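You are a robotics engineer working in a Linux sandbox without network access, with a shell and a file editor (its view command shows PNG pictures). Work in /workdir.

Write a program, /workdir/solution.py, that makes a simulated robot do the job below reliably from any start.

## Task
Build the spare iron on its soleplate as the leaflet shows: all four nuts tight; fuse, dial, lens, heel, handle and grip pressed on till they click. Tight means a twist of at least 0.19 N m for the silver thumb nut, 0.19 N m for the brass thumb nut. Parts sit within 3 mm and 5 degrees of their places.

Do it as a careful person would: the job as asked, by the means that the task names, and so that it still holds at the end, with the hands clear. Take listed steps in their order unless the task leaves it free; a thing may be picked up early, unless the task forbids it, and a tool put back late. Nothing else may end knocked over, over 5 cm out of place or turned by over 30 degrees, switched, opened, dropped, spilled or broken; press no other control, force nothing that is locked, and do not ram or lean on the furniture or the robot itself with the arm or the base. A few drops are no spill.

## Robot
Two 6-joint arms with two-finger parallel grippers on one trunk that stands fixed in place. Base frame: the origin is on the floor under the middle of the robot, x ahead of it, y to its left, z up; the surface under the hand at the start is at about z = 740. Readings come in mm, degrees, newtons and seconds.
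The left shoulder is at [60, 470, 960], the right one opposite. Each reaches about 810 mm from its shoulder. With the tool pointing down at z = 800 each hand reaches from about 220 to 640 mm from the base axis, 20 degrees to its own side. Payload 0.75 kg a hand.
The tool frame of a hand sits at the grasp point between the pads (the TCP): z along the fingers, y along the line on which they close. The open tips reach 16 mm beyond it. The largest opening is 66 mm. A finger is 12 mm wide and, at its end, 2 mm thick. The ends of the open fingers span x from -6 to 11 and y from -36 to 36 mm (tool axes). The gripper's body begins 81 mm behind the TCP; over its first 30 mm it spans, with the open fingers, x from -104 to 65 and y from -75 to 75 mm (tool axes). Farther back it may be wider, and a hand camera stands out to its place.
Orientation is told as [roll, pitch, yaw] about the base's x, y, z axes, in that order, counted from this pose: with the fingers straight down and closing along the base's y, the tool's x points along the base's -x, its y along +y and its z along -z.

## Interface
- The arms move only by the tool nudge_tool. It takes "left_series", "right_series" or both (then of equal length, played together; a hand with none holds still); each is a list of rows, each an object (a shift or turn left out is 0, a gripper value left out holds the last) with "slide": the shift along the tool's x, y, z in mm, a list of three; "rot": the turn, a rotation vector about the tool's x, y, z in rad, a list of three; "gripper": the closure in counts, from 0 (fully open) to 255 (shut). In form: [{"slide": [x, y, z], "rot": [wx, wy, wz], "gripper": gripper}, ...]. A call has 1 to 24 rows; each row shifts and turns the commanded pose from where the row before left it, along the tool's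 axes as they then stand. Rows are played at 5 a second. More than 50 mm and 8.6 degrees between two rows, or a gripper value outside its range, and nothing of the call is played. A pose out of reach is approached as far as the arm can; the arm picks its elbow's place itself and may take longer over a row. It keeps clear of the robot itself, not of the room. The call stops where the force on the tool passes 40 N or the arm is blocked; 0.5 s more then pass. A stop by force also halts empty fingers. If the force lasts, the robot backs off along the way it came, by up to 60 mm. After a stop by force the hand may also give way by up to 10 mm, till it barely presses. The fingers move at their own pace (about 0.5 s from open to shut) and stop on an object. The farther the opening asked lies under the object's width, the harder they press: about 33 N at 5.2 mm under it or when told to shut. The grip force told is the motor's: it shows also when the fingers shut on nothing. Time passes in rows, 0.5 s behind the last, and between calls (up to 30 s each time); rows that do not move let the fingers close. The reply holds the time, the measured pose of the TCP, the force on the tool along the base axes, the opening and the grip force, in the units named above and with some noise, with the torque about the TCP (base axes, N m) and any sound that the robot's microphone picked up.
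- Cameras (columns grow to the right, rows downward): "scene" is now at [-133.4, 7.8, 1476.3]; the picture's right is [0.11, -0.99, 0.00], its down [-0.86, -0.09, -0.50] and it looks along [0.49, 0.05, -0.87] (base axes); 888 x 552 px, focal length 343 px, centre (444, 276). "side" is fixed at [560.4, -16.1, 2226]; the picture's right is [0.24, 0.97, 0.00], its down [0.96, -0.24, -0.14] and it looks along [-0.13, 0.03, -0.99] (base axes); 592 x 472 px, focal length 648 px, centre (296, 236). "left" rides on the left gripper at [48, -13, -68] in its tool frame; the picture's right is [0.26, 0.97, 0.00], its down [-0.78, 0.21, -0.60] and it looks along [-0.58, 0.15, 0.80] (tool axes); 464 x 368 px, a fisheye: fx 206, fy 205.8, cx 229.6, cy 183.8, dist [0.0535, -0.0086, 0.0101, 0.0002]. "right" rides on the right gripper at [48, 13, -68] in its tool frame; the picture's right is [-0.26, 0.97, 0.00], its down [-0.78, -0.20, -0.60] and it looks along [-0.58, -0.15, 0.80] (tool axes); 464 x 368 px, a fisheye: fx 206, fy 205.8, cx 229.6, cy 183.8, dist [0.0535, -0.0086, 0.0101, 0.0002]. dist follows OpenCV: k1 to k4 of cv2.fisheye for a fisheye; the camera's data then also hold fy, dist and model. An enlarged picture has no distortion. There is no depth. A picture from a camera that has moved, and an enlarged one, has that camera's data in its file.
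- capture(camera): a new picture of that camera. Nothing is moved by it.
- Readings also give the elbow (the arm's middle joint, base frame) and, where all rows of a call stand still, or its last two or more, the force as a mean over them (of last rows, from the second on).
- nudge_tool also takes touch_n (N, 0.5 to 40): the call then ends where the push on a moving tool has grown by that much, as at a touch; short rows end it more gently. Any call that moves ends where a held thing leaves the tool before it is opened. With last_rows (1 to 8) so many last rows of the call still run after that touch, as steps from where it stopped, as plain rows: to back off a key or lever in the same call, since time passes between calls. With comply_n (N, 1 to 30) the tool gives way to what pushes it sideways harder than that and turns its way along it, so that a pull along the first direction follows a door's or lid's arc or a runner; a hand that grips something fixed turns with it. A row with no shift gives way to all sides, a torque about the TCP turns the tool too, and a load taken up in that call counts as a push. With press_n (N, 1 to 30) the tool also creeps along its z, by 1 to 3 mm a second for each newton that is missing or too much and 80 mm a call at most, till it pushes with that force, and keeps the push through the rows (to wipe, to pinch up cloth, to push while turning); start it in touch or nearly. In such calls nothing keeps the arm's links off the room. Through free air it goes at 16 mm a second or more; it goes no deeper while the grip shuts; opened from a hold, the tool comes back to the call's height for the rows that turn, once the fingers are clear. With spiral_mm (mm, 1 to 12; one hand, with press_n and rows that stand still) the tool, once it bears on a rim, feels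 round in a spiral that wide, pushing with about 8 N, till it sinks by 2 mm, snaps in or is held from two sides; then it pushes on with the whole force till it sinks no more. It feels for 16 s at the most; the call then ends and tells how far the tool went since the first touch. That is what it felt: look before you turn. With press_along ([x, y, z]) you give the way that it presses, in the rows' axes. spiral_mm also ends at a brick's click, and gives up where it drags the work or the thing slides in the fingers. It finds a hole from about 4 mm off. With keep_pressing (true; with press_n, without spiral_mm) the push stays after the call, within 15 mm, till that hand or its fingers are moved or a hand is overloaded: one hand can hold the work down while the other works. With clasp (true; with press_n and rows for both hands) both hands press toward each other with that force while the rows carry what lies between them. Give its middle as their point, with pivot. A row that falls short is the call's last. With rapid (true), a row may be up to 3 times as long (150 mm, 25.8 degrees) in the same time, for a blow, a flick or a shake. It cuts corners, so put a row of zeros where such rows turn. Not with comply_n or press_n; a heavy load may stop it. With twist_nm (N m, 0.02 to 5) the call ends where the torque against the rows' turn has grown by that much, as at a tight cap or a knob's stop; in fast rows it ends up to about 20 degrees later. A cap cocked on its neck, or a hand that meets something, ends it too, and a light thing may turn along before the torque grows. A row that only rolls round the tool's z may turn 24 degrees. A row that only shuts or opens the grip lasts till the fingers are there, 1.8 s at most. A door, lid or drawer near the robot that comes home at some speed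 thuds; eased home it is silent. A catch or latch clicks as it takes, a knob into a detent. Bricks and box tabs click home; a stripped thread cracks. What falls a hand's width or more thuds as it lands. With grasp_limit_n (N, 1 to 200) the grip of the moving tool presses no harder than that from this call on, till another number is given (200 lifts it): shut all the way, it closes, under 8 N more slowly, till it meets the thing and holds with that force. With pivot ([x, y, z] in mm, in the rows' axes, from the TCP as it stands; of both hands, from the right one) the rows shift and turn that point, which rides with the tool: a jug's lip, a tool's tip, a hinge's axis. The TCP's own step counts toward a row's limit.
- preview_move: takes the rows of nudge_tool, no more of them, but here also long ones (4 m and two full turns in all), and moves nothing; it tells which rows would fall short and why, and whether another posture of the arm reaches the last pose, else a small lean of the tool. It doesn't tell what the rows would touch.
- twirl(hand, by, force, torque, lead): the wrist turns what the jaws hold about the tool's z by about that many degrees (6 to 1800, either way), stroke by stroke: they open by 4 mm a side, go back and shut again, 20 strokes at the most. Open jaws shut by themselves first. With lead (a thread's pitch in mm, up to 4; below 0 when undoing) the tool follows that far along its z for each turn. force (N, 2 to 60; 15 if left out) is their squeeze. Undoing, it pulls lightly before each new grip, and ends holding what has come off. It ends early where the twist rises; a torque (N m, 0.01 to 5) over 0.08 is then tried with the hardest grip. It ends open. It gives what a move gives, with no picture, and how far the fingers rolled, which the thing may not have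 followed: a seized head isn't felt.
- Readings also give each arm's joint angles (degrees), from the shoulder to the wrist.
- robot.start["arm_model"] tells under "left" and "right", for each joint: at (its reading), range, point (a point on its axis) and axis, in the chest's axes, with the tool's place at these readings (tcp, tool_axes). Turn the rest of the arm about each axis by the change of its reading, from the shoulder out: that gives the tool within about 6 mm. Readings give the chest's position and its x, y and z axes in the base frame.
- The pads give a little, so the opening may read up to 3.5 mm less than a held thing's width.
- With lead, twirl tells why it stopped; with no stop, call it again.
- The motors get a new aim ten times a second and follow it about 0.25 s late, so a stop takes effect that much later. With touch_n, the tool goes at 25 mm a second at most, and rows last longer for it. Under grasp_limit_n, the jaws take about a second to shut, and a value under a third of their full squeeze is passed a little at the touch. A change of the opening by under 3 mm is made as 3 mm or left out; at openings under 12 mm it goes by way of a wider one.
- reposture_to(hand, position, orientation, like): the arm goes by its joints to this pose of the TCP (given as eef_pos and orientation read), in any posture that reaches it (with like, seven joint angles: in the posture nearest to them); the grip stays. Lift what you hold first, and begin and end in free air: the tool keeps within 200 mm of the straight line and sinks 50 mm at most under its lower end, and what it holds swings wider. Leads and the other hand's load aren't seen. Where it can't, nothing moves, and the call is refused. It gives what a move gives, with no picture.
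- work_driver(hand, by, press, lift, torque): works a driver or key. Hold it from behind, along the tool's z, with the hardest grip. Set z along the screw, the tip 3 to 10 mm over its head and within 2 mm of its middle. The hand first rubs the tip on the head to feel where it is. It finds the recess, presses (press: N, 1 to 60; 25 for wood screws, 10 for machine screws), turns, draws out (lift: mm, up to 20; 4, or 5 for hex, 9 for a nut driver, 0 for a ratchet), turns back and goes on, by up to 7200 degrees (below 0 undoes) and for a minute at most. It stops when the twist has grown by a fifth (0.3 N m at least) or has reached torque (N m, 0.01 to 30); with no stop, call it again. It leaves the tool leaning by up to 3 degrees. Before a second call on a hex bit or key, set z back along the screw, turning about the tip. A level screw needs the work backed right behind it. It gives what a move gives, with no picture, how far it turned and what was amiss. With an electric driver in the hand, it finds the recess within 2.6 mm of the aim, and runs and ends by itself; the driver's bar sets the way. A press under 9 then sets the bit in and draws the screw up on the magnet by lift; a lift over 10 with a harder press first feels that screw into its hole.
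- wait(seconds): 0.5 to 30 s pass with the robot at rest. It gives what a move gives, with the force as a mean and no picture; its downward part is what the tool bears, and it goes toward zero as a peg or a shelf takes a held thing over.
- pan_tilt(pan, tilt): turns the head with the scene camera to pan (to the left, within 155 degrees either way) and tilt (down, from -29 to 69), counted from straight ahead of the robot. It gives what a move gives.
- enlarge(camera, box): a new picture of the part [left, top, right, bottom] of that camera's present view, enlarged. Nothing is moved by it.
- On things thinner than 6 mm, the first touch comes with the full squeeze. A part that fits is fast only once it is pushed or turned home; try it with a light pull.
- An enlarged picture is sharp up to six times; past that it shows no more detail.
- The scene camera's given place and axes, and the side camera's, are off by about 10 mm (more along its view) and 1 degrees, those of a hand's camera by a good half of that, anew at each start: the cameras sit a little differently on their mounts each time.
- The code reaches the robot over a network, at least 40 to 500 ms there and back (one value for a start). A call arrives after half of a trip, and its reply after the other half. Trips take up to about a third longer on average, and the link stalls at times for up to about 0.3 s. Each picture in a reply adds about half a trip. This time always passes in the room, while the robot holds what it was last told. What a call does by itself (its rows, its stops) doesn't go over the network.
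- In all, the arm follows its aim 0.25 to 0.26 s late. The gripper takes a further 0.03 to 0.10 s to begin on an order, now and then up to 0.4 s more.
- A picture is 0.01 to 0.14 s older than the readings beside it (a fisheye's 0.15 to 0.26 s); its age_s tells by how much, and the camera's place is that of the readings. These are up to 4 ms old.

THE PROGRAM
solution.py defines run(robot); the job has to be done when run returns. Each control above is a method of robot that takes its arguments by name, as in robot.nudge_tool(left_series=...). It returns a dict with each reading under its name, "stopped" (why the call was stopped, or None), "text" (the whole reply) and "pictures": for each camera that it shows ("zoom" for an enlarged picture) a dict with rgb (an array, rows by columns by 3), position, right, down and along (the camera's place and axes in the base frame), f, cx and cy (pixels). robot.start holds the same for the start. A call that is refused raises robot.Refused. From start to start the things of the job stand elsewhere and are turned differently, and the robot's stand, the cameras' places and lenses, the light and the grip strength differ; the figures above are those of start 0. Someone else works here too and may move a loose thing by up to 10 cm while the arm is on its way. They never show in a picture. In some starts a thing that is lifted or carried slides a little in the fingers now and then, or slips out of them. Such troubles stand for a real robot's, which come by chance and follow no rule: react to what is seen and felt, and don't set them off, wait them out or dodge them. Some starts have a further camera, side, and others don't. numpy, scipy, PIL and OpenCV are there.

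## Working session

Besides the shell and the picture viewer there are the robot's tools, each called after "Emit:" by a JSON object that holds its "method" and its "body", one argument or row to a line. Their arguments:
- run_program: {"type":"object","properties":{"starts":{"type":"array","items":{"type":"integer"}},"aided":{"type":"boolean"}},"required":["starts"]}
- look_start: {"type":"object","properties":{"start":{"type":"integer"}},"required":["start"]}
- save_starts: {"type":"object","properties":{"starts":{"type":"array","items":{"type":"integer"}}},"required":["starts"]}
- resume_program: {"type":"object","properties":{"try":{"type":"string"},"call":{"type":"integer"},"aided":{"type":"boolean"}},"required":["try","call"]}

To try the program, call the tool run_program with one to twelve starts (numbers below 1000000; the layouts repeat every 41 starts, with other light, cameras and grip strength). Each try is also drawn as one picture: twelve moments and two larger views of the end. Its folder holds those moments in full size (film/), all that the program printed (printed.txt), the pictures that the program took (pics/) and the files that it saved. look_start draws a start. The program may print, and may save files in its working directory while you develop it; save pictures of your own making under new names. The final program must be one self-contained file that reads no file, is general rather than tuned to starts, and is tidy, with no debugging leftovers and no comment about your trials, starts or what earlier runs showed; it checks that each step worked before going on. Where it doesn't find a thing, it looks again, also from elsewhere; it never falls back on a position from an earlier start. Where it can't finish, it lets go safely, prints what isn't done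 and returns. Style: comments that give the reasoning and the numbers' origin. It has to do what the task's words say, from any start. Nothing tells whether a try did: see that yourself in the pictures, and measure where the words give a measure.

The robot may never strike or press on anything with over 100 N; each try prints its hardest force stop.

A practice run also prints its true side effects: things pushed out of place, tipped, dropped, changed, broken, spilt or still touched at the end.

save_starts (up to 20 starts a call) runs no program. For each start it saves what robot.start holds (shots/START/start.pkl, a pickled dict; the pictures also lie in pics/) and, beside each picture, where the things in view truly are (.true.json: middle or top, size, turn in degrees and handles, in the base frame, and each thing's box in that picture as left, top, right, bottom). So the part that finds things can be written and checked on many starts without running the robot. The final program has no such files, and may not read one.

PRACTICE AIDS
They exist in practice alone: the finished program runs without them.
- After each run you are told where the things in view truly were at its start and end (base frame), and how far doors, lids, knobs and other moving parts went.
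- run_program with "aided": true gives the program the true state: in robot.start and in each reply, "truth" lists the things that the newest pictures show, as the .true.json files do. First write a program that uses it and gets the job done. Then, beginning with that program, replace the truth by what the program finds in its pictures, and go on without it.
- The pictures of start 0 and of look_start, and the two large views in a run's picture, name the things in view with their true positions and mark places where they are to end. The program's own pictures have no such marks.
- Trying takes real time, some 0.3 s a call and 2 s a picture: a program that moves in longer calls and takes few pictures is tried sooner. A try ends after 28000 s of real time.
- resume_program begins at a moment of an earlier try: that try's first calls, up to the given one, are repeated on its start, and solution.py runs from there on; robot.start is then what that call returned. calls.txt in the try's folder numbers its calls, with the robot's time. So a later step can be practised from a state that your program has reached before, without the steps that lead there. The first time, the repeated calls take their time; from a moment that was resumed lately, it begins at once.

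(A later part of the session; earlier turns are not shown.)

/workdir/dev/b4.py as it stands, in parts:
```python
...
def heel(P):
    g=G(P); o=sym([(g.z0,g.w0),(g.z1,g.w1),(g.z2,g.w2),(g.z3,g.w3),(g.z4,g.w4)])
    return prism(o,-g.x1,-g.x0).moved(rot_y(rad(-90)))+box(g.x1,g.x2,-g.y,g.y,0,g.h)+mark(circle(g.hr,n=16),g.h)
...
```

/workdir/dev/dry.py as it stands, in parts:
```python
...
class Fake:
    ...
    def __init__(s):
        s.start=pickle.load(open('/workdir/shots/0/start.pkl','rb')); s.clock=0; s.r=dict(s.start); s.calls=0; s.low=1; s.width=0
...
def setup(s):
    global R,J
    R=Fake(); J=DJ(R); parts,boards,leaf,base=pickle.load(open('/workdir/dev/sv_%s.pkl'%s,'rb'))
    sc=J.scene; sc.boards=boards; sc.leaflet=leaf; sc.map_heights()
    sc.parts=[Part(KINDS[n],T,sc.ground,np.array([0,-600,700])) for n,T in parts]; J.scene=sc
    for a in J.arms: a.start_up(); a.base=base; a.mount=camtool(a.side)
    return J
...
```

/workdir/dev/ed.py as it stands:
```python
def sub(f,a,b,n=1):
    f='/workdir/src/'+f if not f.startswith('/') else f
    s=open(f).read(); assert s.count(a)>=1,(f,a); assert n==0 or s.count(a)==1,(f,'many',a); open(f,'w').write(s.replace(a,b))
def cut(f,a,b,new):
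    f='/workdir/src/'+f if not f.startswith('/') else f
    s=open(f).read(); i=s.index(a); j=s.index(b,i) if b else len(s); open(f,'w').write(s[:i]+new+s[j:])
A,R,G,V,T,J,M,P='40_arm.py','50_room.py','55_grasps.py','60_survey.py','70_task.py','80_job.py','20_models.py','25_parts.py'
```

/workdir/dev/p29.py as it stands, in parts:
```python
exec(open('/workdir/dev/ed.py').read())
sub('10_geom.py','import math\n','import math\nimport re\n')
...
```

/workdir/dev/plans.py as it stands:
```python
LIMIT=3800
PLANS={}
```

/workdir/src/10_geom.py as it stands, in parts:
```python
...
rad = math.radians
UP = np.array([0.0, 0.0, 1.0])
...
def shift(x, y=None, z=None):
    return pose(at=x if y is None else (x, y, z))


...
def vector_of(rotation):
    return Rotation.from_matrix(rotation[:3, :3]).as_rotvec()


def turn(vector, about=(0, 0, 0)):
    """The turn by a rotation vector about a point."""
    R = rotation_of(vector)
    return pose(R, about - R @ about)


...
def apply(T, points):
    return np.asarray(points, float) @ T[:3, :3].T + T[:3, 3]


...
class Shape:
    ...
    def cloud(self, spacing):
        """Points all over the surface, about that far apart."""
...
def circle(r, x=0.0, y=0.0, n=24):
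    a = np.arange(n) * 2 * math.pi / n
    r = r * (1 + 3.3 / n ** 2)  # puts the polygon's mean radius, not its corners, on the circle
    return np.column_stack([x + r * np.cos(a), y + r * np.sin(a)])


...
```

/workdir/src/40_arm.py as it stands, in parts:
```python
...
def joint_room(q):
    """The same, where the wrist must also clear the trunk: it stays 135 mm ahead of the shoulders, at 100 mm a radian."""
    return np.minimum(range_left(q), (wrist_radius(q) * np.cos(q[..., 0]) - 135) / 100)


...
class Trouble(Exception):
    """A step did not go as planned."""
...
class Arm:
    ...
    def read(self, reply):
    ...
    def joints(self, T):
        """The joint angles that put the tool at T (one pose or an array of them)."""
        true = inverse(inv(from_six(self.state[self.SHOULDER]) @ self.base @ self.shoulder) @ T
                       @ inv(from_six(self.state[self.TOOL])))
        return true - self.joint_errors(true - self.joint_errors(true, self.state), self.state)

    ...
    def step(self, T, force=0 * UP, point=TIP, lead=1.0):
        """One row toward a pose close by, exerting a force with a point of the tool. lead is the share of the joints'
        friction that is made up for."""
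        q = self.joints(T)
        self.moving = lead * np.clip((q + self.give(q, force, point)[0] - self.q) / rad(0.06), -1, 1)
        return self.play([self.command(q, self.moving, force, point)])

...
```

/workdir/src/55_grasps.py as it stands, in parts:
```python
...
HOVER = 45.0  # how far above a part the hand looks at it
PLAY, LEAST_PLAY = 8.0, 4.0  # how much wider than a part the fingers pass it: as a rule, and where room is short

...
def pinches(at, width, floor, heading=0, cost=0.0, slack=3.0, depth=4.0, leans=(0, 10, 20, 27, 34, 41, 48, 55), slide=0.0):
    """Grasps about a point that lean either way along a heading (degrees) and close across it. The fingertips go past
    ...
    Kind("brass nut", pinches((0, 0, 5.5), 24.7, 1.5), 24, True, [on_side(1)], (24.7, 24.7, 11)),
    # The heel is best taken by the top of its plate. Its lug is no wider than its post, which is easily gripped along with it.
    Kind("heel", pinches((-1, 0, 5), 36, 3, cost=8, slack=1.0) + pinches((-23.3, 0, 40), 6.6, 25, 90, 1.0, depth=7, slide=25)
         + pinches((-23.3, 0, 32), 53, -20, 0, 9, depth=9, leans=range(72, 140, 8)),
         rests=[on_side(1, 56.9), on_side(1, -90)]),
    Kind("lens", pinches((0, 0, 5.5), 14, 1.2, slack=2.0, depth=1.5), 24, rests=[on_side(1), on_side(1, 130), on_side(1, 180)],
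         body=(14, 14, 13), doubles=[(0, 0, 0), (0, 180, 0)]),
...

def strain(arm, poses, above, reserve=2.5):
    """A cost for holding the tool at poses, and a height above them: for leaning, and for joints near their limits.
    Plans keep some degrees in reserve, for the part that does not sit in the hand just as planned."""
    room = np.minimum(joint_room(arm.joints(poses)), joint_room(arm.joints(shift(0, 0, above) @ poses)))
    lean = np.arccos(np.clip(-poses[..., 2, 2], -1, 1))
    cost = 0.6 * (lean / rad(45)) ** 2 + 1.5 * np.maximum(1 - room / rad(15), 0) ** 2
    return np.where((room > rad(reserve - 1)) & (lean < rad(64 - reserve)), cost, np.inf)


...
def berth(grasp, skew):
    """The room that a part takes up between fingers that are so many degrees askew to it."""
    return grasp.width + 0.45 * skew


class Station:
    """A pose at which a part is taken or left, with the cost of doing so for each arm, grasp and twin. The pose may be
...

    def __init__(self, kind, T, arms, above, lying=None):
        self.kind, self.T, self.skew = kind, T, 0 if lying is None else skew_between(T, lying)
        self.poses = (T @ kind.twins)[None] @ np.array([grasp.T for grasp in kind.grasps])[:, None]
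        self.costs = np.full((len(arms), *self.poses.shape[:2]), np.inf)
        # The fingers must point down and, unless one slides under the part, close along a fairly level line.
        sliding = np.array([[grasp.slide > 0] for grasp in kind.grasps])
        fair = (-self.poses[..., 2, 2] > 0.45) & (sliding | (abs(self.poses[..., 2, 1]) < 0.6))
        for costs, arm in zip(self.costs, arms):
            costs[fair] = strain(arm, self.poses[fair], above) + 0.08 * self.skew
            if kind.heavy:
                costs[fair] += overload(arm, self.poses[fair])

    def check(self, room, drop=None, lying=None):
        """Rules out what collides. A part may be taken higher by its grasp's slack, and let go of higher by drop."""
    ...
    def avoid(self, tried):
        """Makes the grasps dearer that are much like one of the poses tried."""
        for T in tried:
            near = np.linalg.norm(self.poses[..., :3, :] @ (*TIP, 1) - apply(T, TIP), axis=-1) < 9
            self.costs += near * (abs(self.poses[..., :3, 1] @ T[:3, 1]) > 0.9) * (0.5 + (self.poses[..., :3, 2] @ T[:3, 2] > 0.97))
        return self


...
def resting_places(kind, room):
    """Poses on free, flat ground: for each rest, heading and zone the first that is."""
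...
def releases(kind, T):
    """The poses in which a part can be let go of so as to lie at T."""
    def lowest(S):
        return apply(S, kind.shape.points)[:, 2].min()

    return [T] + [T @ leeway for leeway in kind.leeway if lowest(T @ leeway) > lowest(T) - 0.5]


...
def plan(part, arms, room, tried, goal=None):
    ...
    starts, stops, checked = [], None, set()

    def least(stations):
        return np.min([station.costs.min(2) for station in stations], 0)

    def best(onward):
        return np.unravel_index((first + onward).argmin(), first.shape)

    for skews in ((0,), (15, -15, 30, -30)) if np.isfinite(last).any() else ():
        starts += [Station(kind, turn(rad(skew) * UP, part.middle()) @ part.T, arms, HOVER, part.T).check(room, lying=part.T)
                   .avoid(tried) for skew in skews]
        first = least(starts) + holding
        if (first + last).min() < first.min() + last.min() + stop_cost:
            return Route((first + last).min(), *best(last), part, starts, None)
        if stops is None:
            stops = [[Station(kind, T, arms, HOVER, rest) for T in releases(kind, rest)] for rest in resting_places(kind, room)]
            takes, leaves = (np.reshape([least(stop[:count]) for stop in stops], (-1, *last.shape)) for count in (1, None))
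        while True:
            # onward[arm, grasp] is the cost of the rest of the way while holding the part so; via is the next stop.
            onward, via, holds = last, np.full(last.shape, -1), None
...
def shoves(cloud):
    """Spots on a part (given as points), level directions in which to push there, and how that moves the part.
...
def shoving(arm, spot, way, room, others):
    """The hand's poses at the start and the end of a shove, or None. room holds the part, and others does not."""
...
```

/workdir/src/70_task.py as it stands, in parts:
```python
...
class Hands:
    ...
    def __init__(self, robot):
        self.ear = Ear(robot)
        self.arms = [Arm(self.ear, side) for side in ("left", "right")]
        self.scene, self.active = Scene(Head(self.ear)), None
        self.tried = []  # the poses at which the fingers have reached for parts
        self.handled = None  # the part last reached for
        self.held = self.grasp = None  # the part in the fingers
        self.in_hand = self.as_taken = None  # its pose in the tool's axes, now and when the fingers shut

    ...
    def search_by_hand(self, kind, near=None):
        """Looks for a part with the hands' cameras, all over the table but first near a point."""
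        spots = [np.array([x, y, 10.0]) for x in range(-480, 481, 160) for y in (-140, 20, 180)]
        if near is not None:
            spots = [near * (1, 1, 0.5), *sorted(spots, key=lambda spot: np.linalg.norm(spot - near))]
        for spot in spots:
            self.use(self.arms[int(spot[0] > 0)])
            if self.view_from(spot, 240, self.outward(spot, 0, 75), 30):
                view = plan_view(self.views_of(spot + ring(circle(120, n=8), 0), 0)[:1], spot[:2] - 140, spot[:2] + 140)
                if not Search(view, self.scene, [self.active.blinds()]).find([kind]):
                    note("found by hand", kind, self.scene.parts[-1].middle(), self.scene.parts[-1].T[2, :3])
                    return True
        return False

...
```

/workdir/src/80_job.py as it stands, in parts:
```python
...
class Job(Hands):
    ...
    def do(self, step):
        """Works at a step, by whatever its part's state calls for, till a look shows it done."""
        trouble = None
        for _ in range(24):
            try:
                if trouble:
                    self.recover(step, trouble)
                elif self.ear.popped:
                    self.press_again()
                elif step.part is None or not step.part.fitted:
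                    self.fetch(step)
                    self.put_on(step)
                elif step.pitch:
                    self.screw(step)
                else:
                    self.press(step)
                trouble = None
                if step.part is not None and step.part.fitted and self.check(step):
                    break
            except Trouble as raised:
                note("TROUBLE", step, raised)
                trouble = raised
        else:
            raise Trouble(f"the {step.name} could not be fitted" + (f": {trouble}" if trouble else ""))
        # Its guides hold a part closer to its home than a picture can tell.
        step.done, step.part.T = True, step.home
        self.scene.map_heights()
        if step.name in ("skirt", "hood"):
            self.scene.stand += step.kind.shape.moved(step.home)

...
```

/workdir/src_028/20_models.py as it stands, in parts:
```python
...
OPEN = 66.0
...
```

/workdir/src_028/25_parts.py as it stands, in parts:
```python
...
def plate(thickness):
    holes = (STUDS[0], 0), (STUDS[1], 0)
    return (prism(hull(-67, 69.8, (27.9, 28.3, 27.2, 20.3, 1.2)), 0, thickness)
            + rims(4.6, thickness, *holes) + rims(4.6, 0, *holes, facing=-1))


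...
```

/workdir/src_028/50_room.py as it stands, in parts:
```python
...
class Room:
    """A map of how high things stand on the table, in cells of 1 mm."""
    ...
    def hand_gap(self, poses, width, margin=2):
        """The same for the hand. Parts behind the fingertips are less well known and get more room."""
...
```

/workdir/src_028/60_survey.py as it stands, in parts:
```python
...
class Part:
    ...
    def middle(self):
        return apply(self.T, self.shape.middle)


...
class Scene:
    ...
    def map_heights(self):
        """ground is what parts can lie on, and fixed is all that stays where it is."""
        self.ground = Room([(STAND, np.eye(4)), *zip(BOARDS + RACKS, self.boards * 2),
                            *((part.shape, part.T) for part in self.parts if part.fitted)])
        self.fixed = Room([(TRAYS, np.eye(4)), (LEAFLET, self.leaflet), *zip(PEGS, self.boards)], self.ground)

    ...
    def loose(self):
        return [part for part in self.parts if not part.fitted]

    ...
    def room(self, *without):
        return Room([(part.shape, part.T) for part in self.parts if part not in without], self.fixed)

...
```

View /workdir/dev/aa1.png

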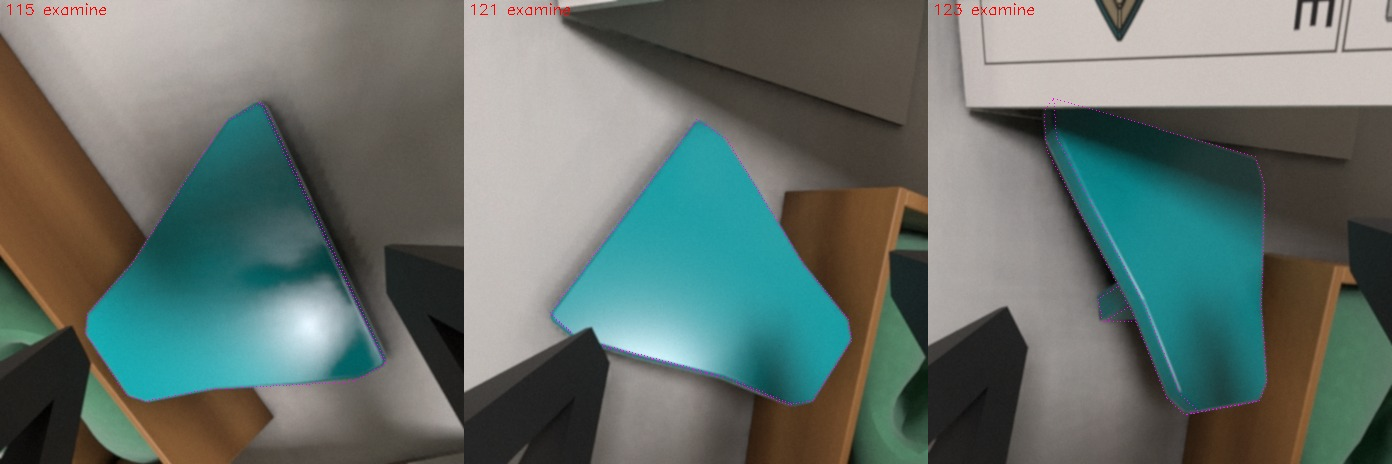

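```bash
cd /workdir && export OMP_NUM_THREADS=1 OPENBLAS_NUM_THREADS=1 && cat > dev/h52.py <<'E'
src=open('/workdir/dev/dry.py').read().split("if __name__=='__main__':")[0]; exec(src)
ims=[]
for s in (11,7):
    J=setup(s); st=[x for x in J.steps if x.name=='heel'][0]
    for x in J.steps:
        if x is st: break
        p=[p for p in J.scene.loose() if p.kind is x.kind][0]; p.T=x.home; p.fitted=True
    J.scene.map_heights(); heel=[p for p in J.scene.loose() if p.name=='heel'][0]; room=J.scene.room()
    H=room.heights.T[::-1]; img=cv2.applyColorMap(np.clip((H+1)*4,0,255).astype(np.uint8),cv2.COLORMAP_TURBO)
    def px(p): return (int(p[0]-Room.LOW[0]),int(Room.SIZE[1]-1-(p[1]-Room.LOW[1])))
    for a in J.arms:
        sh=apply(a.base,a.shoulder[:3,3]); print(s,a.side,sh,'dist',np.linalg.norm((sh-heel.middle())[:2]))
        for r in (700,750): cv2.circle(img,px(sh),r,(255,255,255),1)
    print(heel.middle(),heel.T[:3,:3])
    x,y=px(heel.middle()); x0=max(x-230,0); ims.append(cv2.resize(img[0:460,x0:x0+460],None,fx=1.5,fy=1.5))
cv2.imwrite('dev/aa2.png',np.hstack(ims))
E
python3 dev/h52.py; grep -n "TRAYS\|LEAFLET" src/20_models.py
```

```text
11 left [-580.77 -469.91  220.  ] dist 1151.0942817697544
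11 right [ 359.23 -469.38  220.  ] dist 746.580559782507
[297.12 274.61  16.75] [[ 0.08 -0.99  0.13]
 [ 0.51  0.15  0.85]
 [-0.86 -0.    0.51]]
7 left [-325.11 -421.32  220.  ] dist 915.7530739493174
7 right [ 614.88 -415.56  220.  ] dist 738.6645083455079
[296.62 251.03  16.57] [[-0.25 -0.88 -0.4 ]
 [ 0.47 -0.47  0.75]
 [-0.85  0.    0.53]]
49:TRAYS = box(-700, 700, 313, 345, 0, 70) + box(-700, 700, 345, 480, 0, 150)
50:LEAFLET = (box(-210, 210, 0, 297, -3, 0) + mark(rectangle(-202, 202, 9, 262), 0)).moved(shift(0, 0, 2) @ rot_x(rad(60))).painted(WHITE)
```

View /workdir/dev/aa2.png

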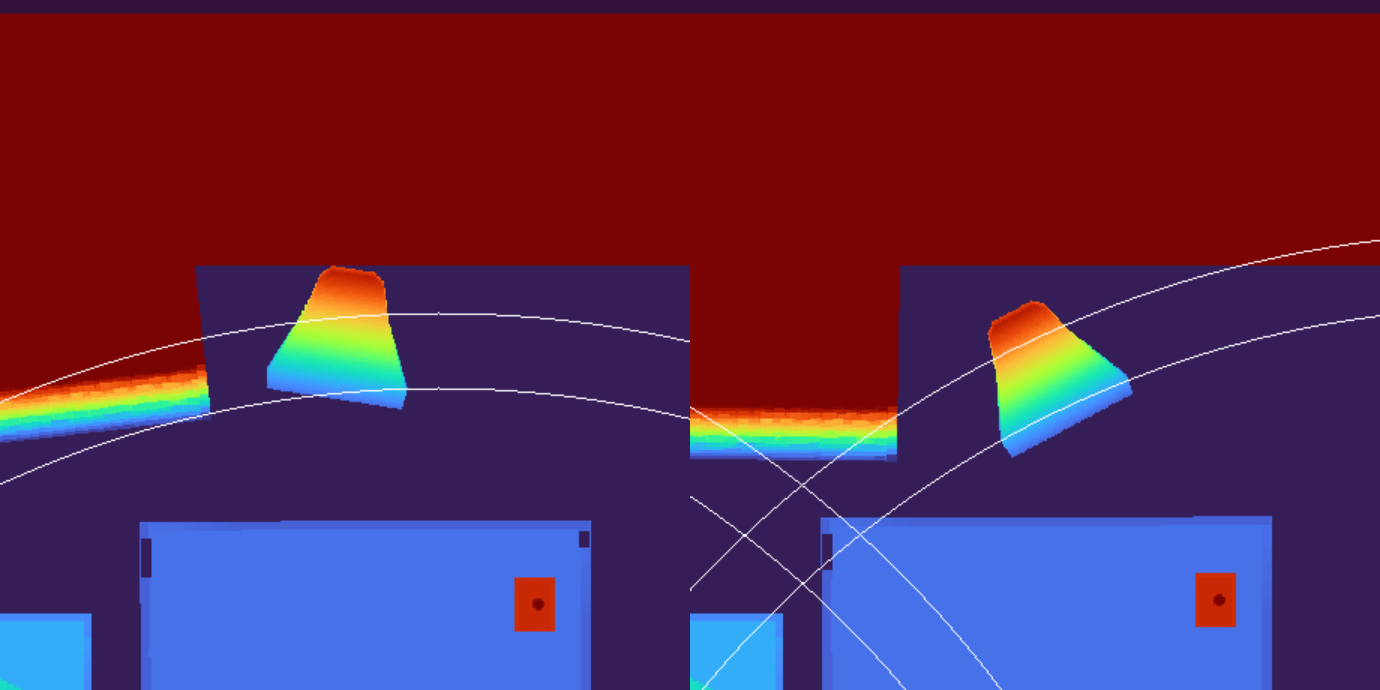

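```bash
cd /workdir && export OMP_NUM_THREADS=1 OPENBLAS_NUM_THREADS=1 && cat > dev/h53.py <<'E'
src=open('/workdir/dev/dry.py').read().split("if __name__=='__main__':")[0]; exec(src)
for s in (11,7):
    J=setup(s); st=[x for x in J.steps if x.name=='heel'][0]
    for x in J.steps:
        if x is st: break
        p=[p for p in J.scene.loose() if p.kind is x.kind][0]; p.T=x.home; p.fitted=True
    J.scene.map_heights(); heel=[p for p in J.scene.loose() if p.name=='heel'][0]; room=J.scene.room(heel); arm=J.arms[1]
    for u in (8,14,20,26,32):
      for depth in (2,4):
        out=[]
        for skew in (0,8,15,22,-15):
            T0=turn(rad(skew)*UP,heel.middle())@heel.T
            gs=pinches((-23.3,0,u),56,-20,0,9,depth=depth,leans=range(60,150,3))
            P=np.array([T0@g.T for g in gs]); rm=np.degrees(joint_room(arm.joints(P))); lean=np.degrees(np.arccos(-P[:,2,2]))
            gap=room.hand_gap(P,66); ok=(gap>0)&(lean<62)
            k=np.where(ok,rm,-99).argmax(); out.append('%5.1f(l%.0f)'%(rm[k],lean[k]))
        print(s,u,depth,*out)
E
python3 dev/h53.py
```

```text
11 8 2   1.4(l61)   2.2(l55)   2.5(l55)   2.5(l61)  -2.6(l7)
11 8 4   0.8(l61)   1.7(l58)   1.9(l55)   2.0(l61)  -2.6(l7)
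11 14 2   0.5(l61)   1.7(l58)   1.4(l55)   1.7(l61)  -2.6(l10)
11 14 4  -0.2(l61)   1.1(l58)   0.7(l55)   1.1(l61)  -2.6(l10)
11 20 2  -0.6(l61)   0.6(l58)   0.9(l58)   0.7(l61)  -2.6(l13)
11 20 4  -1.3(l61)   0.4(l61)   0.2(l58)   0.0(l61)  -2.6(l13)
11 26 2  -1.8(l61)  -0.1(l61)  -0.3(l58)  -0.4(l61)  -2.6(l16)
11 26 4  -2.5(l61)  -0.8(l61)  -1.1(l58)  -1.1(l61)  -2.6(l16)
11 32 2  -2.6(l13)  -1.3(l61)  -1.0(l61)  -1.7(l61)  -2.6(l25)
11 32 4  -2.6(l16)  -2.1(l61)  -1.7(l61)  -2.5(l61) -36.5(l154)
7 8 2   4.2(l53)   4.1(l59)   2.3(l62)  -0.7(l62)   3.7(l59)
7 8 4   3.6(l53)   3.5(l62)   1.7(l62)  -1.3(l62)   3.2(l62)
7 14 2   3.2(l53)   3.3(l62)   1.5(l62)  -1.6(l62)   3.0(l62)
7 14 4   2.6(l53)   2.8(l62)   0.9(l62)  -2.2(l62)   2.4(l62)
7 20 2   2.9(l56)   2.5(l62)   0.6(l62)  -2.5(l62)   2.2(l62)
7 20 4   2.3(l56)   2.0(l62)   0.0(l62)  -2.6(l2)   1.6(l62)
7 26 2   1.8(l56)   1.6(l62)  -0.3(l62)  -2.6(l2)   1.3(l62)
7 26 4   1.1(l56)   1.0(l62)  -0.9(l62)  -2.6(l2)   0.7(l62)
7 32 2   1.3(l59)   0.7(l62)  -1.4(l62)  -2.6(l2)   0.3(l62)
7 32 4   0.7(l59)   0.0(l62)  -2.1(l62)  -2.6(l2)  -0.3(l62)
```

```bash
cd /workdir && export OMP_NUM_THREADS=1 OPENBLAS_NUM_THREADS=1 && cat > dev/h54.py <<'E'
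src=open('/workdir/dev/dry.py').read().split("if __name__=='__main__':")[0]; exec(src)
for s in (11,):
    J=setup(s); st=[x for x in J.steps if x.name=='heel'][0]
    for x in J.steps:
        if x is st: break
        p=[p for p in J.scene.loose() if p.kind is x.kind][0]; p.T=x.home; p.fitted=True
    J.scene.map_heights(); heel=[p for p in J.scene.loose() if p.name=='heel'][0]; others=J.scene.room(heel); arm=J.arms[1]
    room=J.scene.room(); cloud=apply(heel.T,heel.shape.cloud(2.0)); t0=time.time(); n=0
    for spot,way,move in shoves(cloud):
        n+=1
        r=shoving(arm,spot,way,room,others)
        if r and way[1]<0.2: print(spot.round(),way[:2].round(2),(apply(move,heel.middle())-heel.middle())[:2].round(),round(math.degrees(vector_of(move)[2])))
    print(n,time.time()-t0)
E
python3 dev/h54.py; grep -E "shove|route heel|width heel|search" runs/029_start48/notes.txt | tail -24
```

```text
[245. 233.   8.] [1. 0.] [26. 15.] 18
[245. 241.  14.] [1. 0.] [31. 12.] 15
[247. 247.  11.] [1. 0.] [33. 10.] 12
[250. 252.  14.] [1. 0.] [36.  8.] 10
[245. 232.   6.] [0.98 0.17] [29. 18.] 13
[245. 238.  10.] [0.98 0.17] [32. 16.] 11
[245. 243.  12.] [0.98 0.17] [35. 14.] 8
[329. 260.  25.] [-0.98  0.17] [-40.   5.] 3
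[330. 255.  26.] [-0.98  0.17] [-39.   8.] -3
[332. 251.  22.] [-0.98  0.17] [-36.  11.] -7
[334. 244.  18.] [-0.98  0.17] [-33.  14.] -12
[335. 239.  15.] [-0.98  0.17] [-29.  16.] -15
[336. 234.  12.] [-0.98  0.17] [-27.  17.] -17
[338. 231.   9.] [-0.98  0.17] [-25.  18.] -17
[337. 227.  14.] [-0.98  0.17] [-23.  18.] -19
[336. 223.  10.] [-0.98  0.17] [-20.  18.] -20
[326. 271.  32.] [-1.  0.] [-40.  -5.] 10
[327. 268.  30.] [-1.  0.] [-41.  -3.] 5
[329. 262.  27.] [-1.  0.] [-40.   1.] -2
[330. 257.  24.] [-1.  0.] [-37.   5.] -8
[332. 251.  21.] [-1.  0.] [-34.   8.] -13
[333. 248.  19.] [-1.  0.] [-32.   9.] -16
[334. 243.  16.] [-1.  0.] [-28.  11.] -19
[336. 237.  13.] [-1.  0.] [-25.  12.] -21
[337. 232.   9.] [-1.  0.] [-22.  13.] -22
[338. 231.   9.] [-1.  0.] [-21.  13.] -22
[337. 226.  12.] [-1.  0.] [-18.  13.] -23
[327. 268.  30.] [-0.98 -0.17] [-39.  -6.] -2
[329. 262.  27.] [-0.98 -0.17] [-37.  -2.] -9
[330. 259.  25.] [-0.98 -0.17] [-35.   0.] -13
[331. 253.  21.] [-0.98 -0.17] [-31.   3.] -19
[333. 248.  19.] [-0.98 -0.17] [-28.   5.] -22
[334. 243.  16.] [-0.98 -0.17] [-24.   6.] -24
[336. 238.  13.] [-0.98 -0.17] [-21.   7.] -25
[336. 235.  11.] [-0.98 -0.17] [-19.   7.] -26
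[338. 231.   9.] [-0.98 -0.17] [-17.   8.] -26
[337. 227.  14.] [-0.98 -0.17] [-15.   8.] -27
[335. 221.   9.] [-0.98 -0.17] [-12.   6.] -27
[328. 266.  29.] [-0.94 -0.34] [-35.  -7.] -12
[329. 262.  27.] [-0.94 -0.34] [-33.  -5.] -16
[330. 257.  24.] [-0.94 -0.34] [-30.  -2.] -22
[332. 251.  21.] [-0.94 -0.34] [-25.  -0.] -25
[333. 246.  17.] [-0.94 -0.34] [-21.   1.] -28
[334. 243.  16.] [-0.94 -0.34] [-19.   1.] -28
[336. 238.  13.] [-0.94 -0.34] [-17.   2.] -29
[337. 233.  10.] [-0.94 -0.34] [-14.   2.] -29
[329. 262.  27.] [-0.87 -0.5 ] [-28.  -9.] -22
[330. 257.  24.] [-0.87 -0.5 ] [-24.  -6.] -27
[332. 251.  21.] [-0.87 -0.5 ] [-20.  -5.] -30
[333. 248.  20.] [-0.87 -0.5 ] [-17.  -4.] -31
[334. 243.  16.] [-0.87 -0.5 ] [-14.  -4.] -31
[336. 237.  13.] [-0.87 -0.5 ] [-11.  -4.] -31
[329. 261.  28.] [-0.77 -0.64] [-22. -12.] -28
[333. 246.  17.] [-0.77 -0.64] [-11.  -9.] -33
[335. 240.  14.] [-0.77 -0.64] [-8. -9.] -33
[245. 241.  14.] [ 0.94 -0.34] [21.  6.] 24
[245. 239.  11.] [ 0.98 -0.17] [25. 10.] 21
347 2.4116134643554688
#953 t0 - search s003 heel 0.76/0.82 at [314. 253.  16.] up [-0.8  0.   0.5]
#953 t0 - route heel 
#957 t1461 r route heel 
#957 t1461 r shove heel [313.  250.9  15.2] [321.8 201.9   8.4] [367.8 218.6   8.4] [327.  249.5  15.2] 33.8
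#964 t1479 r shoved heel [-1.3 -2.3 -4. ]
#979 t0 - search s004 heel 0.76/0.73 at [326. 258.  17.] up [-0.8 -0.   0.6]
#979 t0 - route heel 
#983 t1501 r route heel 
#983 t1501 r shove heel [324.9 256.1  15.1] [284.3 243.9  46.7] [332.5 235.4  46.7] [358.3 259.9  15.1] 20.5
#993 t1526 r shoved heel [-0.8 -2.1 -3.9]
#1009 t0 - search s005 heel 0.76/0.76 at [367. 256.  17.] up [-0.8 -0.   0.6]
#1009 t0 - route heel 11.3 1 38 [   3.2 -166.2    9.2]
#1014 t1555 r route heel 12.0 1 39 [ 226.6 -110.    16.9]
#1026 t1575 r width heel 6.3 6.6
#1054 t0 - search s006 heel 0.84/0.99 at [336. -55.  24.] up [-0.9  0.   0.5]
#1054 t0 - route heel 14.1 1 78 [ 226.6 -110.    16.9]
#1067 t1624 r width heel 51.7 53
#1082 t1640 r route heel 2.0 0 45 False
#1095 t1660 l width heel 6.1 6.6
#1130 t0 - search s007 heel 0.81/0.98 at [ -88. -150.   18.] up [-0.8  0.   0.6]
#1130 t0 - route heel 14.1 0 78 [-226.6 -110.    16.9]
#1147 t1721 l width heel 51.7 53
#1161 t1738 l route heel 2.0 0 44 False
#1171 t1752 l width heel 6.1 6.6
```

```bash
cd /workdir && export OMP_NUM_THREADS=1 OPENBLAS_NUM_THREADS=1 && grep -c "found by hand" runs/02[89]_start*/notes.txt | grep -v ":0"; cp -r src src_029 && python3 - <<'E'
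exec(open('dev/ed.py').read())
sub(G,'''    # The heel is best taken by the top of its plate. Its lug is no wider than its post, which is easily gripped along with it.
''','''    # The heel is best taken by the top of its plate. Its lug is no wider than its post, which is easily gripped along with it.
    # Toppled, it is taken across its plate; if it lies far off, barely, and as near to the wide end as the fingers open.
''')
sub(G,'''         + pinches((-23.3, 0, 32), 53, -20, 0, 9, depth=9, leans=range(72, 140, 8)),
''','''         + pinches((-23.3, 0, 32), 53, -20, 0, 9, depth=9, leans=range(72, 140, 8))
         + pinches((-23.3, 0, 16), 57, -20, 0, 14, 0.5, 3, leans=(104, 112, 117)),
''')
sub(G,'''    def __init__(self, kind, T, arms, above, lying=None):''','''    def __init__(self, kind, T, arms, above, lying=None, reserve=RESERVE):''')
sub(G,'''strain(arm, self.poses[fair], above) + 0.08''','''strain(arm, self.poses[fair], above, reserve) + 0.08''')
sub(G,'''def strain(arm, poses, above, reserve=2.5):
    """A cost for holding the tool at poses, and a height above them: for leaning, and for joints near their limits.
    Plans keep some degrees in reserve, for the part that does not sit in the hand just as planned."""''','''def strain(arm, poses, above, reserve=RESERVE):
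    """A cost for holding the tool at poses, and a height above them: for leaning, and for joints near their limits."""''')
sub(G,'''PLAY, LEAST_PLAY = 8.0''','''RESERVE = 2.5  # the degrees that plans keep from the joints' ends, for a part that does not sit in the hand just as planned
PLAY, LEAST_PLAY = 8.0''')
sub(G,'''    for skews in ((0,), (15, -15, 30, -30)) if np.isfinite(last).any() else ():
        starts += [Station(kind, turn(rad(skew) * UP, part.middle()) @ part.T, arms, HOVER, part.T).check(room, lying=part.T)
                   .avoid(tried) for skew in skews]
''','''    # If a part can't be taken squarely, it is taken askew, or at last with the arm stretched to the very end.
    for skews, reserve in (((0,), RESERVE), ((15, -15, 30, -30), RESERVE), ((0, 8, -8), 0.3)) if np.isfinite(last).any() else ():
        starts += [Station(kind, turn(rad(skew) * UP, part.middle()) @ part.T, arms, HOVER, part.T, reserve)
                   .check(room, lying=part.T).avoid(tried) for skew in skews]
''')
# bounded searching
sub(T,'''        self.handled = None  # the part last reached for
''','''        self.handled = None  # the part last reached for
        self.searches = 0  # how often the hands have searched the table for the part that is wanted
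''')
sub(T,'''        if near is not None:
            spots = [near''','''        self.searches += 1
        if near is not None:
            spots = [near''')
sub(J,'''        trouble = None
        for _ in range(24):
            try:''','''        trouble, self.searches = None, 0
        for _ in range(24):
            if self.searches > 5:
                raise Trouble(f"the {step.name} is lost")
            try:''')
E
python3 build.py 99 dev/common.py dev/note.py dev/plans.py dev/e15.py && (python3 dev/dry.py 7 & python3 dev/dry.py 11; wait); sed -n 70,90p dev/dry.py
```

```text
runs/028_start47/notes.txt:7
runs/028_start53/notes.txt:1
runs/028_start56/notes.txt:1
runs/029_start52/notes.txt:4
2994 lines
7 jig [479. 142.] 1726s 717 calls cpu 20: insula c3.4; silver l180/0; silver l180/0; skirt x2; brass  x2 l180/0; brass  l180/0; heel x2 g104 g44 P0/0/0; dial x2
load 0 min gap [34.13 34.76 36.01 81.34] median gap [ 42.55  99.64 253.25] rows [16.  28.8] jerk [2.61 4.68 6.07]
load 1 min gap [18.13 19.14 21.14 22.83] median gap [23.   24.22 34.35] rows [14.5 27.5] jerk [2.63 4.56 5.77]
11 jig [ 530. -111.] 1848s 745 calls cpu 28: elemen x2; insula x2; pressu x2; silver r125/20; silver r180/0; termin c3.9; thermo x2; spacer x2; fuse x2; brass  r140/34; brass  r180/0; heel FAIL(['t1665 TROUBLE heel no hand can get at the heel']); grip c3.5
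load 0 min gap [29.55 32.43 38.42 93.65] median gap [ 42.16 157.95 241.03] rows [17.  30.4] jerk [2.87 3.8  7.74]
load 1 min gap [19.67 19.74 20.33 22.61] median gap [23.03 23.7  33.82] rows [15.  26.8] jerk [2.33 3.49 4.85]
        OUT.clear(); J.step=st; J.c0=J.ear.clicks
        try: J.do(st)
        except (Trouble,SystemError) as e:
            res.append('%s FAIL(%s)'%(st.name,[l for t,w,a,l in OUT if t=='TROUBLE'][:1])); J.held=None
            p=st.part or [p for p in J.scene.forgotten if p.kind is st.kind][0]; st.part=p; p.T=st.home; p.fitted=True
            if p not in J.scene.parts: J.scene.parts.append(p)
            continue
        n=sum(t=='width' for t,w,a,l in OUT); cost=[a[0] for t,w,a,l in OUT if t=='route' and a]
        x=['x%d'%n]*(n>1)+['c%.1f'%cost[-1]]*int(cost[-1]>2.2)+['%s%d/%.0f'%(a[0][0],a[1],a[2]) for t,w,a,l in OUT if t=='arc']+['g%d'%a[2] for t,w,a,l in OUT if t=='route' and a and st.name=='heel']+['P%d/%.0f/%d'%a[:3] for t,w,a,l in OUT if t=='press']+[l.split(None,1)[1][:70] for t,w,a,l in OUT if t in('TROUBLE','CLOSE')][:2]
        if x: res.append(st.name[:6]+' '+' '.join(x))
    print(s,'jig',inv(J.arms[0].base)[:2,3].round(),'%.0fs %d calls cpu %.0f:'%(R.clock,R.calls,time.time()-t0),'; '.join(res),flush=True)
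  S_=np.array(STAT,float)
  for l in (0,1): print('load',l,'min gap',np.nanpercentile(S_[S_[:,0]==l,1],[0,2,10,50]),'median gap',np.percentile(S_[S_[:,0]==l,2],[10,50,90]),'rows',np.percentile(S_[S_[:,0]==l,3],[50,90]),'jerk',np.percentile(S_[S_[:,0]==l,4],[50,90,100]))
```

```bash
cd /workdir && export OMP_NUM_THREADS=1 OPENBLAS_NUM_THREADS=1 && cat > dev/h55.py <<'E'
src=open('/workdir/dev/dry.py').read().split("if __name__=='__main__':")[0]; exec(src)
for s in (11,):
    J=setup(s); st=[x for x in J.steps if x.name=='heel'][0]
    for x in J.steps:
        if x is st: break
        p=[p for p in J.scene.loose() if p.kind is x.kind][0]; p.T=x.home; p.fitted=True
    J.scene.map_heights(); heel=[p for p in J.scene.loose() if p.name=='heel'][0]; room=J.scene.room(heel); arm=J.arms[1]
    itself=Room([(heel.shape,heel.T)])
    for skew in (0,8):
        T0=turn(rad(skew)*UP,heel.middle())@heel.T
        for i,g in enumerate(st.kind.grasps):
            P=T0@g.T
            if g.cost==14 and -P[2,2]>0.4:
                print(skew,i,'lean %.0f room %.1f %.1f'%(math.degrees(math.acos(-P[2,2])),np.degrees(joint_room(arm.joints(P))),np.degrees(joint_room(arm.joints(shift(0,0,45)@P)))),np.degrees(arm.joints(P)).round(),np.degrees(arm.joints(shift(0,0,45)@P)).round(),'gap',room.hand_gap(P,65).round(1),'itself',itself.hand_gap(P,min(berth(g,skew)+PLAY,OPEN),0).round(1))
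E
python3 dev/h55.py
```

```text
0 102 lean 45 room -5.5 -2.6 [  8.  74.  25. -20.  38.  27.] [  8.  70.  25. -18.  42.  25.] gap 32.0 itself 10.0
0 103 lean 45 room -5.9 -2.6 [   8.   75.   25.  -20.   38. -152.] [   8.   71.   25.  -18.   42. -154.] gap 17.1 itself 8.7
0 104 lean 53 room -2.5 2.8 [  9.  71.  36. -35.  25.  42.] [  9.  66.  38. -31.  28.  38.] gap 25.6 itself 7.8
0 105 lean 53 room -1.6 3.8 [   9.   71.   39.  -37.   23. -134.] [   9.   65.   41.  -33.   26. -139.] gap -2.8 itself 4.8
0 106 lean 58 room -0.6 4.9 [  9.  70.  43. -55.  19.  62.] [  9.  64.  45. -47.  21.  55.] gap 17.4 itself 6.4
0 107 lean 58 room -0.3 5.3 [   9.   69.   45.  -59.   18. -113.] [   9.   64.   47.  -51.   20. -121.] gap -14.8 itself -7.4
8 102 lean 45 room -5.5 -2.6 [ 6. 74. 25. -9. 36. 12.] [ 6. 70. 25. -8. 40. 11.] gap 32.0 itself 5.3
8 103 lean 45 room -5.5 -0.6 [   6.   74.   26.   -9.   35. -168.] [   6.   70.   28.   -8.   38. -169.] gap 17.1 itself 4.2
8 104 lean 53 room -0.5 4.7 [  6.  70.  40. -18.  19.  22.] [  6.  64.  42. -16.  22.  19.] gap 25.6 itself 3.9
8 105 lean 53 room 0.2 5.5 [   6.   69.   43.  -21.   17. -156.] [   6.   63.   44.  -17.   20. -160.] gap -2.8 itself 2.8
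8 106 lean 58 room 1.0 6.1 [  6.  68.  46. -38.  10.  41.] [  6.  62.  48. -29.  13.  32.] gap 17.4 itself 3.0
8 107 lean 58 room 1.3 4.8 [   7.   68.   48.  -44.    9. -133.] [   7.   62.   50.  -33.   12. -144.] gap -15.0 itself -7.4
```

```bash
cd /workdir && export OMP_NUM_THREADS=1 OPENBLAS_NUM_THREADS=1 && V=1 python3 dev/dry.py 11 | grep -i "heel" | head -30
```

```text
t1643 route heel 
t1648 route heel 
t1648 shove heel [297. 275.  17.] [344. 255.  12.] [303. 220.  12.] [286. 266.  17.] -33.1
t1662 shoved heel [ 0. -0. -0.]
t1665 TROUBLE heel no hand can get at the heel
11 jig [ 530. -111.] 1848s 745 calls cpu 28: elemen x2; insula x2; pressu x2; silver r125/20; silver r180/0; termin c3.9; thermo x2; spacer x2; fuse x2; brass  r140/34; brass  r180/0; heel FAIL(['t1665 TROUBLE heel no hand can get at the heel']); grip c3.5
```

```bash
cd /workdir && export OMP_NUM_THREADS=1 OPENBLAS_NUM_THREADS=1 && cat > dev/h56.py <<'E'
src=open('/workdir/dev/dry.py').read().split("if __name__=='__main__':")[0]; exec(src)
for s in (11,):
    J=setup(s); st=[x for x in J.steps if x.name=='heel'][0]
    for x in J.steps:
        if x is st: break
        p=[p for p in J.scene.loose() if p.kind is x.kind][0]; p.T=x.home; p.fitted=True
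    J.scene.map_heights(); heel=[p for p in J.scene.loose() if p.name=='heel'][0]; room=J.scene.room(heel); arm=J.arms[1]
    S=Station(st.kind,turn(rad(8)*UP,heel.middle())@heel.T,J.arms,HOVER,heel.T,0.3); print(S.costs[1,100:,0]); S.check(room,lying=heel.T); print(S.costs[1,100:,0])
    rests=list(resting_places(st.kind,room)); print(len(rests))
    for rest in rests:
        c=[Station(st.kind,T,J.arms,HOVER,rest) for T in releases(st.kind,rest)]
        v=np.array([x.costs[1,102:,0] for x in c]).min(0)
        if np.isfinite(v[[2,4]]).any(): print(apply(rest,heel.shape.middle).round(),rest[:3,2].round(1),v,np.array([x.check(room).costs[1,102:,0] for x in c]).min(0),np.isfinite(c[0].costs[:,:100,0]).sum(1))
E
python3 dev/h56.py | head -50
```

```text
[ inf  inf  inf  inf 3.07 2.92 2.94 2.89]
[ inf  inf  inf  inf 3.07  inf 2.94  inf]
245
[  60. -165.   16.] [0.8 0.  0.5] [0.7  0.75 1.4  1.59 2.2   inf] [0.7  0.75 1.4   inf 2.2   inf] [ 2 17]
[ 110. -165.   16.] [0.8 0.  0.5] [0.66 0.66 0.9  0.92 1.18 1.26] [0.66 0.66 0.9   inf 1.18  inf] [ 0 15]
[270. -60.  24.] [0.8 0.  0.5] [0.66 0.66 0.9  0.9  1.07 1.07] [0.66 0.66 0.9   inf 1.07  inf] [ 0 26]
[340. -60.  24.] [0.8 0.  0.5] [0.66 0.66 0.9  0.9  1.07 1.07] [0.66 0.66 0.9   inf 1.07  inf] [ 0 25]
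[  60. -135.   16.] [0.8 0.3 0.5] [0.66 0.66 0.99 1.06 1.4  1.53] [0.66 0.66 0.99  inf 1.4   inf] [ 2 23]
[ 110. -135.   16.] [0.8 0.3 0.5] [0.66 0.66 0.9  0.9  1.07 1.08] [0.66 0.66 0.9   inf 1.07  inf] [ 0 22]
[270. -60.  24.] [0.8 0.3 0.5] [0.66 0.66 0.9  0.9  1.07 1.07] [0.66 0.66 0.9   inf 1.07  inf] [ 0 26]
[340. -60.  24.] [0.8 0.3 0.5] [0.66 0.66 0.9  0.9  1.07 1.07] [0.66 0.66 0.9   inf 1.07  inf] [ 0 24]
[   0. -135.   16.] [0.6 0.5 0.5] [0.66 0.66 1.03 1.1  1.42 1.54] [0.66 0.66 1.03  inf 1.42  inf] [ 8 18]
[  60. -135.   16.] [0.6 0.5 0.5] [0.66 0.66 0.9  0.9  1.07 1.07] [0.66 0.66 0.9   inf 1.07  inf] [ 2 19]
[ 110. -135.   16.] [0.6 0.5 0.5] [0.66 0.66 0.9  0.9  1.07 1.07] [0.66 0.66 0.9   inf 1.07  inf] [ 0 22]
[270. -60.  24.] [0.6 0.5 0.5] [0.66 0.66 0.9  0.9  1.07 1.07] [0.66 0.66 0.9   inf 1.07  inf] [ 0 22]
[340. -60.  24.] [0.6 0.5 0.5] [0.66 0.66 0.9  0.9  1.07 1.07] [inf inf inf inf inf inf] [ 0 16]
[   0. -135.   16.] [0.4 0.7 0.5] [0.66 0.66 0.9  0.9  1.07 1.07] [0.66 0.66 0.9  0.94 1.07  inf] [ 7 12]
[ -60. -135.   16.] [0.4 0.7 0.5] [0.66 0.68 1.02 1.08 1.37 1.45] [0.66 0.68 1.02 1.12 1.37  inf] [12 12]
[  60. -135.   16.] [0.4 0.7 0.5] [0.66 0.66 0.9  0.9  1.07 1.07] [0.66 0.66 0.9  0.94 1.07  inf] [ 0 17]
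[ 110. -135.   16.] [0.4 0.7 0.5] [0.66 0.66 0.9  0.9  1.07 1.07] [0.66 0.66 0.9  0.94 1.07  inf] [ 0 20]
[270. -60.  24.] [0.4 0.7 0.5] [0.66 0.66 0.9  0.9  1.12 1.07] [inf inf inf inf inf inf] [ 0 14]
[340. -60.  24.] [0.4 0.7 0.5] [0.66 0.66 1.08 0.92 1.78 1.21] [inf inf inf inf inf inf] [ 0 10]
[   0. -135.   16.] [0.1 0.8 0.5] [0.66 0.66 0.9  0.9  1.08 1.15] [0.66 0.66 0.9  0.94 1.08  inf] [ 0 12]
[ -60. -135.   16.] [0.1 0.8 0.5] [0.66 0.66 0.9  0.9  1.08 1.15] [0.66 0.66 0.9  0.94 1.08  inf] [11 12]
[  60. -135.   16.] [0.1 0.8 0.5] [0.66 0.66 0.9  0.9  1.08 1.15] [0.66 0.66 0.9  0.94 1.08  inf] [ 0 12]
[  90. -135.   16.] [0.1 0.8 0.5] [0.66 0.66 0.9  0.9  1.08 1.15] [0.66 0.66 0.9  0.94 1.08  inf] [ 0 16]
[   0. -135.   16.] [-0.1  0.8  0.5] [0.66 0.66 0.9  0.9  1.08 1.15] [0.66 0.66 0.9  0.94 1.08  inf] [ 0 12]
[ -60. -135.   16.] [-0.1  0.8  0.5] [0.66 0.66 0.9  0.9  1.08 1.15] [0.66 0.66 0.9  0.94 1.08  inf] [ 7 12]
[  60. -135.   16.] [-0.1  0.8  0.5] [0.66 0.66 0.92 0.93 1.34 1.29] [0.66 0.66 0.92 0.97 1.34  inf] [ 0 12]
[ -90. -135.   16.] [-0.1  0.8  0.5] [0.66 0.66 0.9  0.9  1.08 1.15] [0.66 0.66 0.9  0.94 1.08  inf] [12 12]
[  90. -135.   16.] [-0.1  0.8  0.5] [0.66 0.66 1.38 1.44 1.93 1.98] [0.66 0.66 1.38 1.48 1.93  inf] [ 0 12]
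[ -60. -135.   16.] [-0.4  0.7  0.5] [0.66 0.66 1.86 2.06  inf  inf] [0.66 0.66 1.86 2.1   inf  inf] [ 1 12]
[-110. -135.   16.] [-0.4  0.7  0.5] [0.66 0.66 0.9  0.9  1.4  1.49] [0.66 0.66 0.9  0.94 1.4   inf] [14 12]
[340.  40.  24.] [-0.4  0.7  0.5] [0.66 0.66 0.92 0.94 1.45 1.52] [0.66 0.66 0.92  inf 1.45  inf] [ 0 11]
[230. -60.  24.] [-0.6  0.5  0.5] [0.66 0.66 0.93 0.91 1.45 1.2 ] [0.66 0.66  inf  inf  inf  inf] [ 0 10]
[340.  40.  24.] [-0.6  0.5  0.5] [0.66 0.66 0.9  0.9  1.07 1.07] [0.66 0.66 0.9   inf 1.07  inf] [ 0 11]
[  60. -135.   16.] [-0.8  0.3  0.5] [0.66 0.66 1.37 1.44 2.   2.06] [0.66  inf  inf  inf  inf  inf] [4 9]
[230. -60.  24.] [-0.8  0.3  0.5] [0.66 0.66 0.9  0.9  1.07 1.07] [0.66 0.66 0.9   inf 1.07  inf] [ 0 15]
[340. -10.  24.] [-0.8  0.3  0.5] [0.66 0.66 0.9  0.9  1.07 1.07] [0.66 0.66 0.9   inf 1.07  inf] [ 0 20]
[   0. -165.   16.] [-0.8  0.   0.5] [0.66 0.66 0.9  0.9  1.07 1.07] [0.66 0.71 0.9   inf 1.07  inf] [ 6 12]
[ -60. -165.   16.] [-0.8  0.   0.5] [0.66 0.66 0.9  0.9  1.07 1.07] [0.66 0.66 0.9   inf 1.07  inf] [ 9 12]
[  60. -165.   16.] [-0.8  0.   0.5] [0.66 0.66 0.9  0.9  1.08 1.07] [0.66  inf  inf  inf  inf  inf] [ 4 14]
[ -90. -165.   16.] [-0.8  0.   0.5] [0.66 0.66 0.9  0.9  1.07 1.07] [0.66 0.66 0.9   inf 1.07  inf] [10 12]
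[230. -60.  24.] [-0.8  0.   0.5] [0.66 0.66 0.9  0.9  1.07 1.07] [0.66 0.66 0.9   inf 1.07  inf] [ 0 21]
[340.  40.  24.] [-0.8  0.   0.5] [0.66 0.66 0.93 0.96 1.21 1.28] [ inf 0.66  inf  inf  inf  inf] [ 0 17]
[-230. -110.   24.] [-0.8  0.   0.5] [1.03 0.99 1.19 1.19 1.39 1.41] [1.03 0.99 1.19  inf 1.39  inf] [19  4]
[   0. -165.   16.] [-0.8 -0.3  0.5] [0.66 0.66 0.9  0.9  1.07 1.07] [0.66 0.66 0.9   inf 1.07  inf] [ 8 18]
[ -60. -165.   16.] [-0.8 -0.3  0.5] [0.66 0.66 0.9  0.9  1.07 1.07] [0.66 0.66 0.9   inf 1.07  inf] [ 6 12]
[  60. -165.   16.] [-0.8 -0.3  0.5] [0.66 0.66 0.9  0.9  1.07 1.07] [0.66 0.66 0.9   inf 1.07  inf] [ 5 21]
[ -90. -165.   16.] [-0.8 -0.3  0.5] [0.66 0.66 0.9  0.9  1.07 1.07] [0.66 0.66 0.9   inf 1.07  inf] [ 6 12]
```

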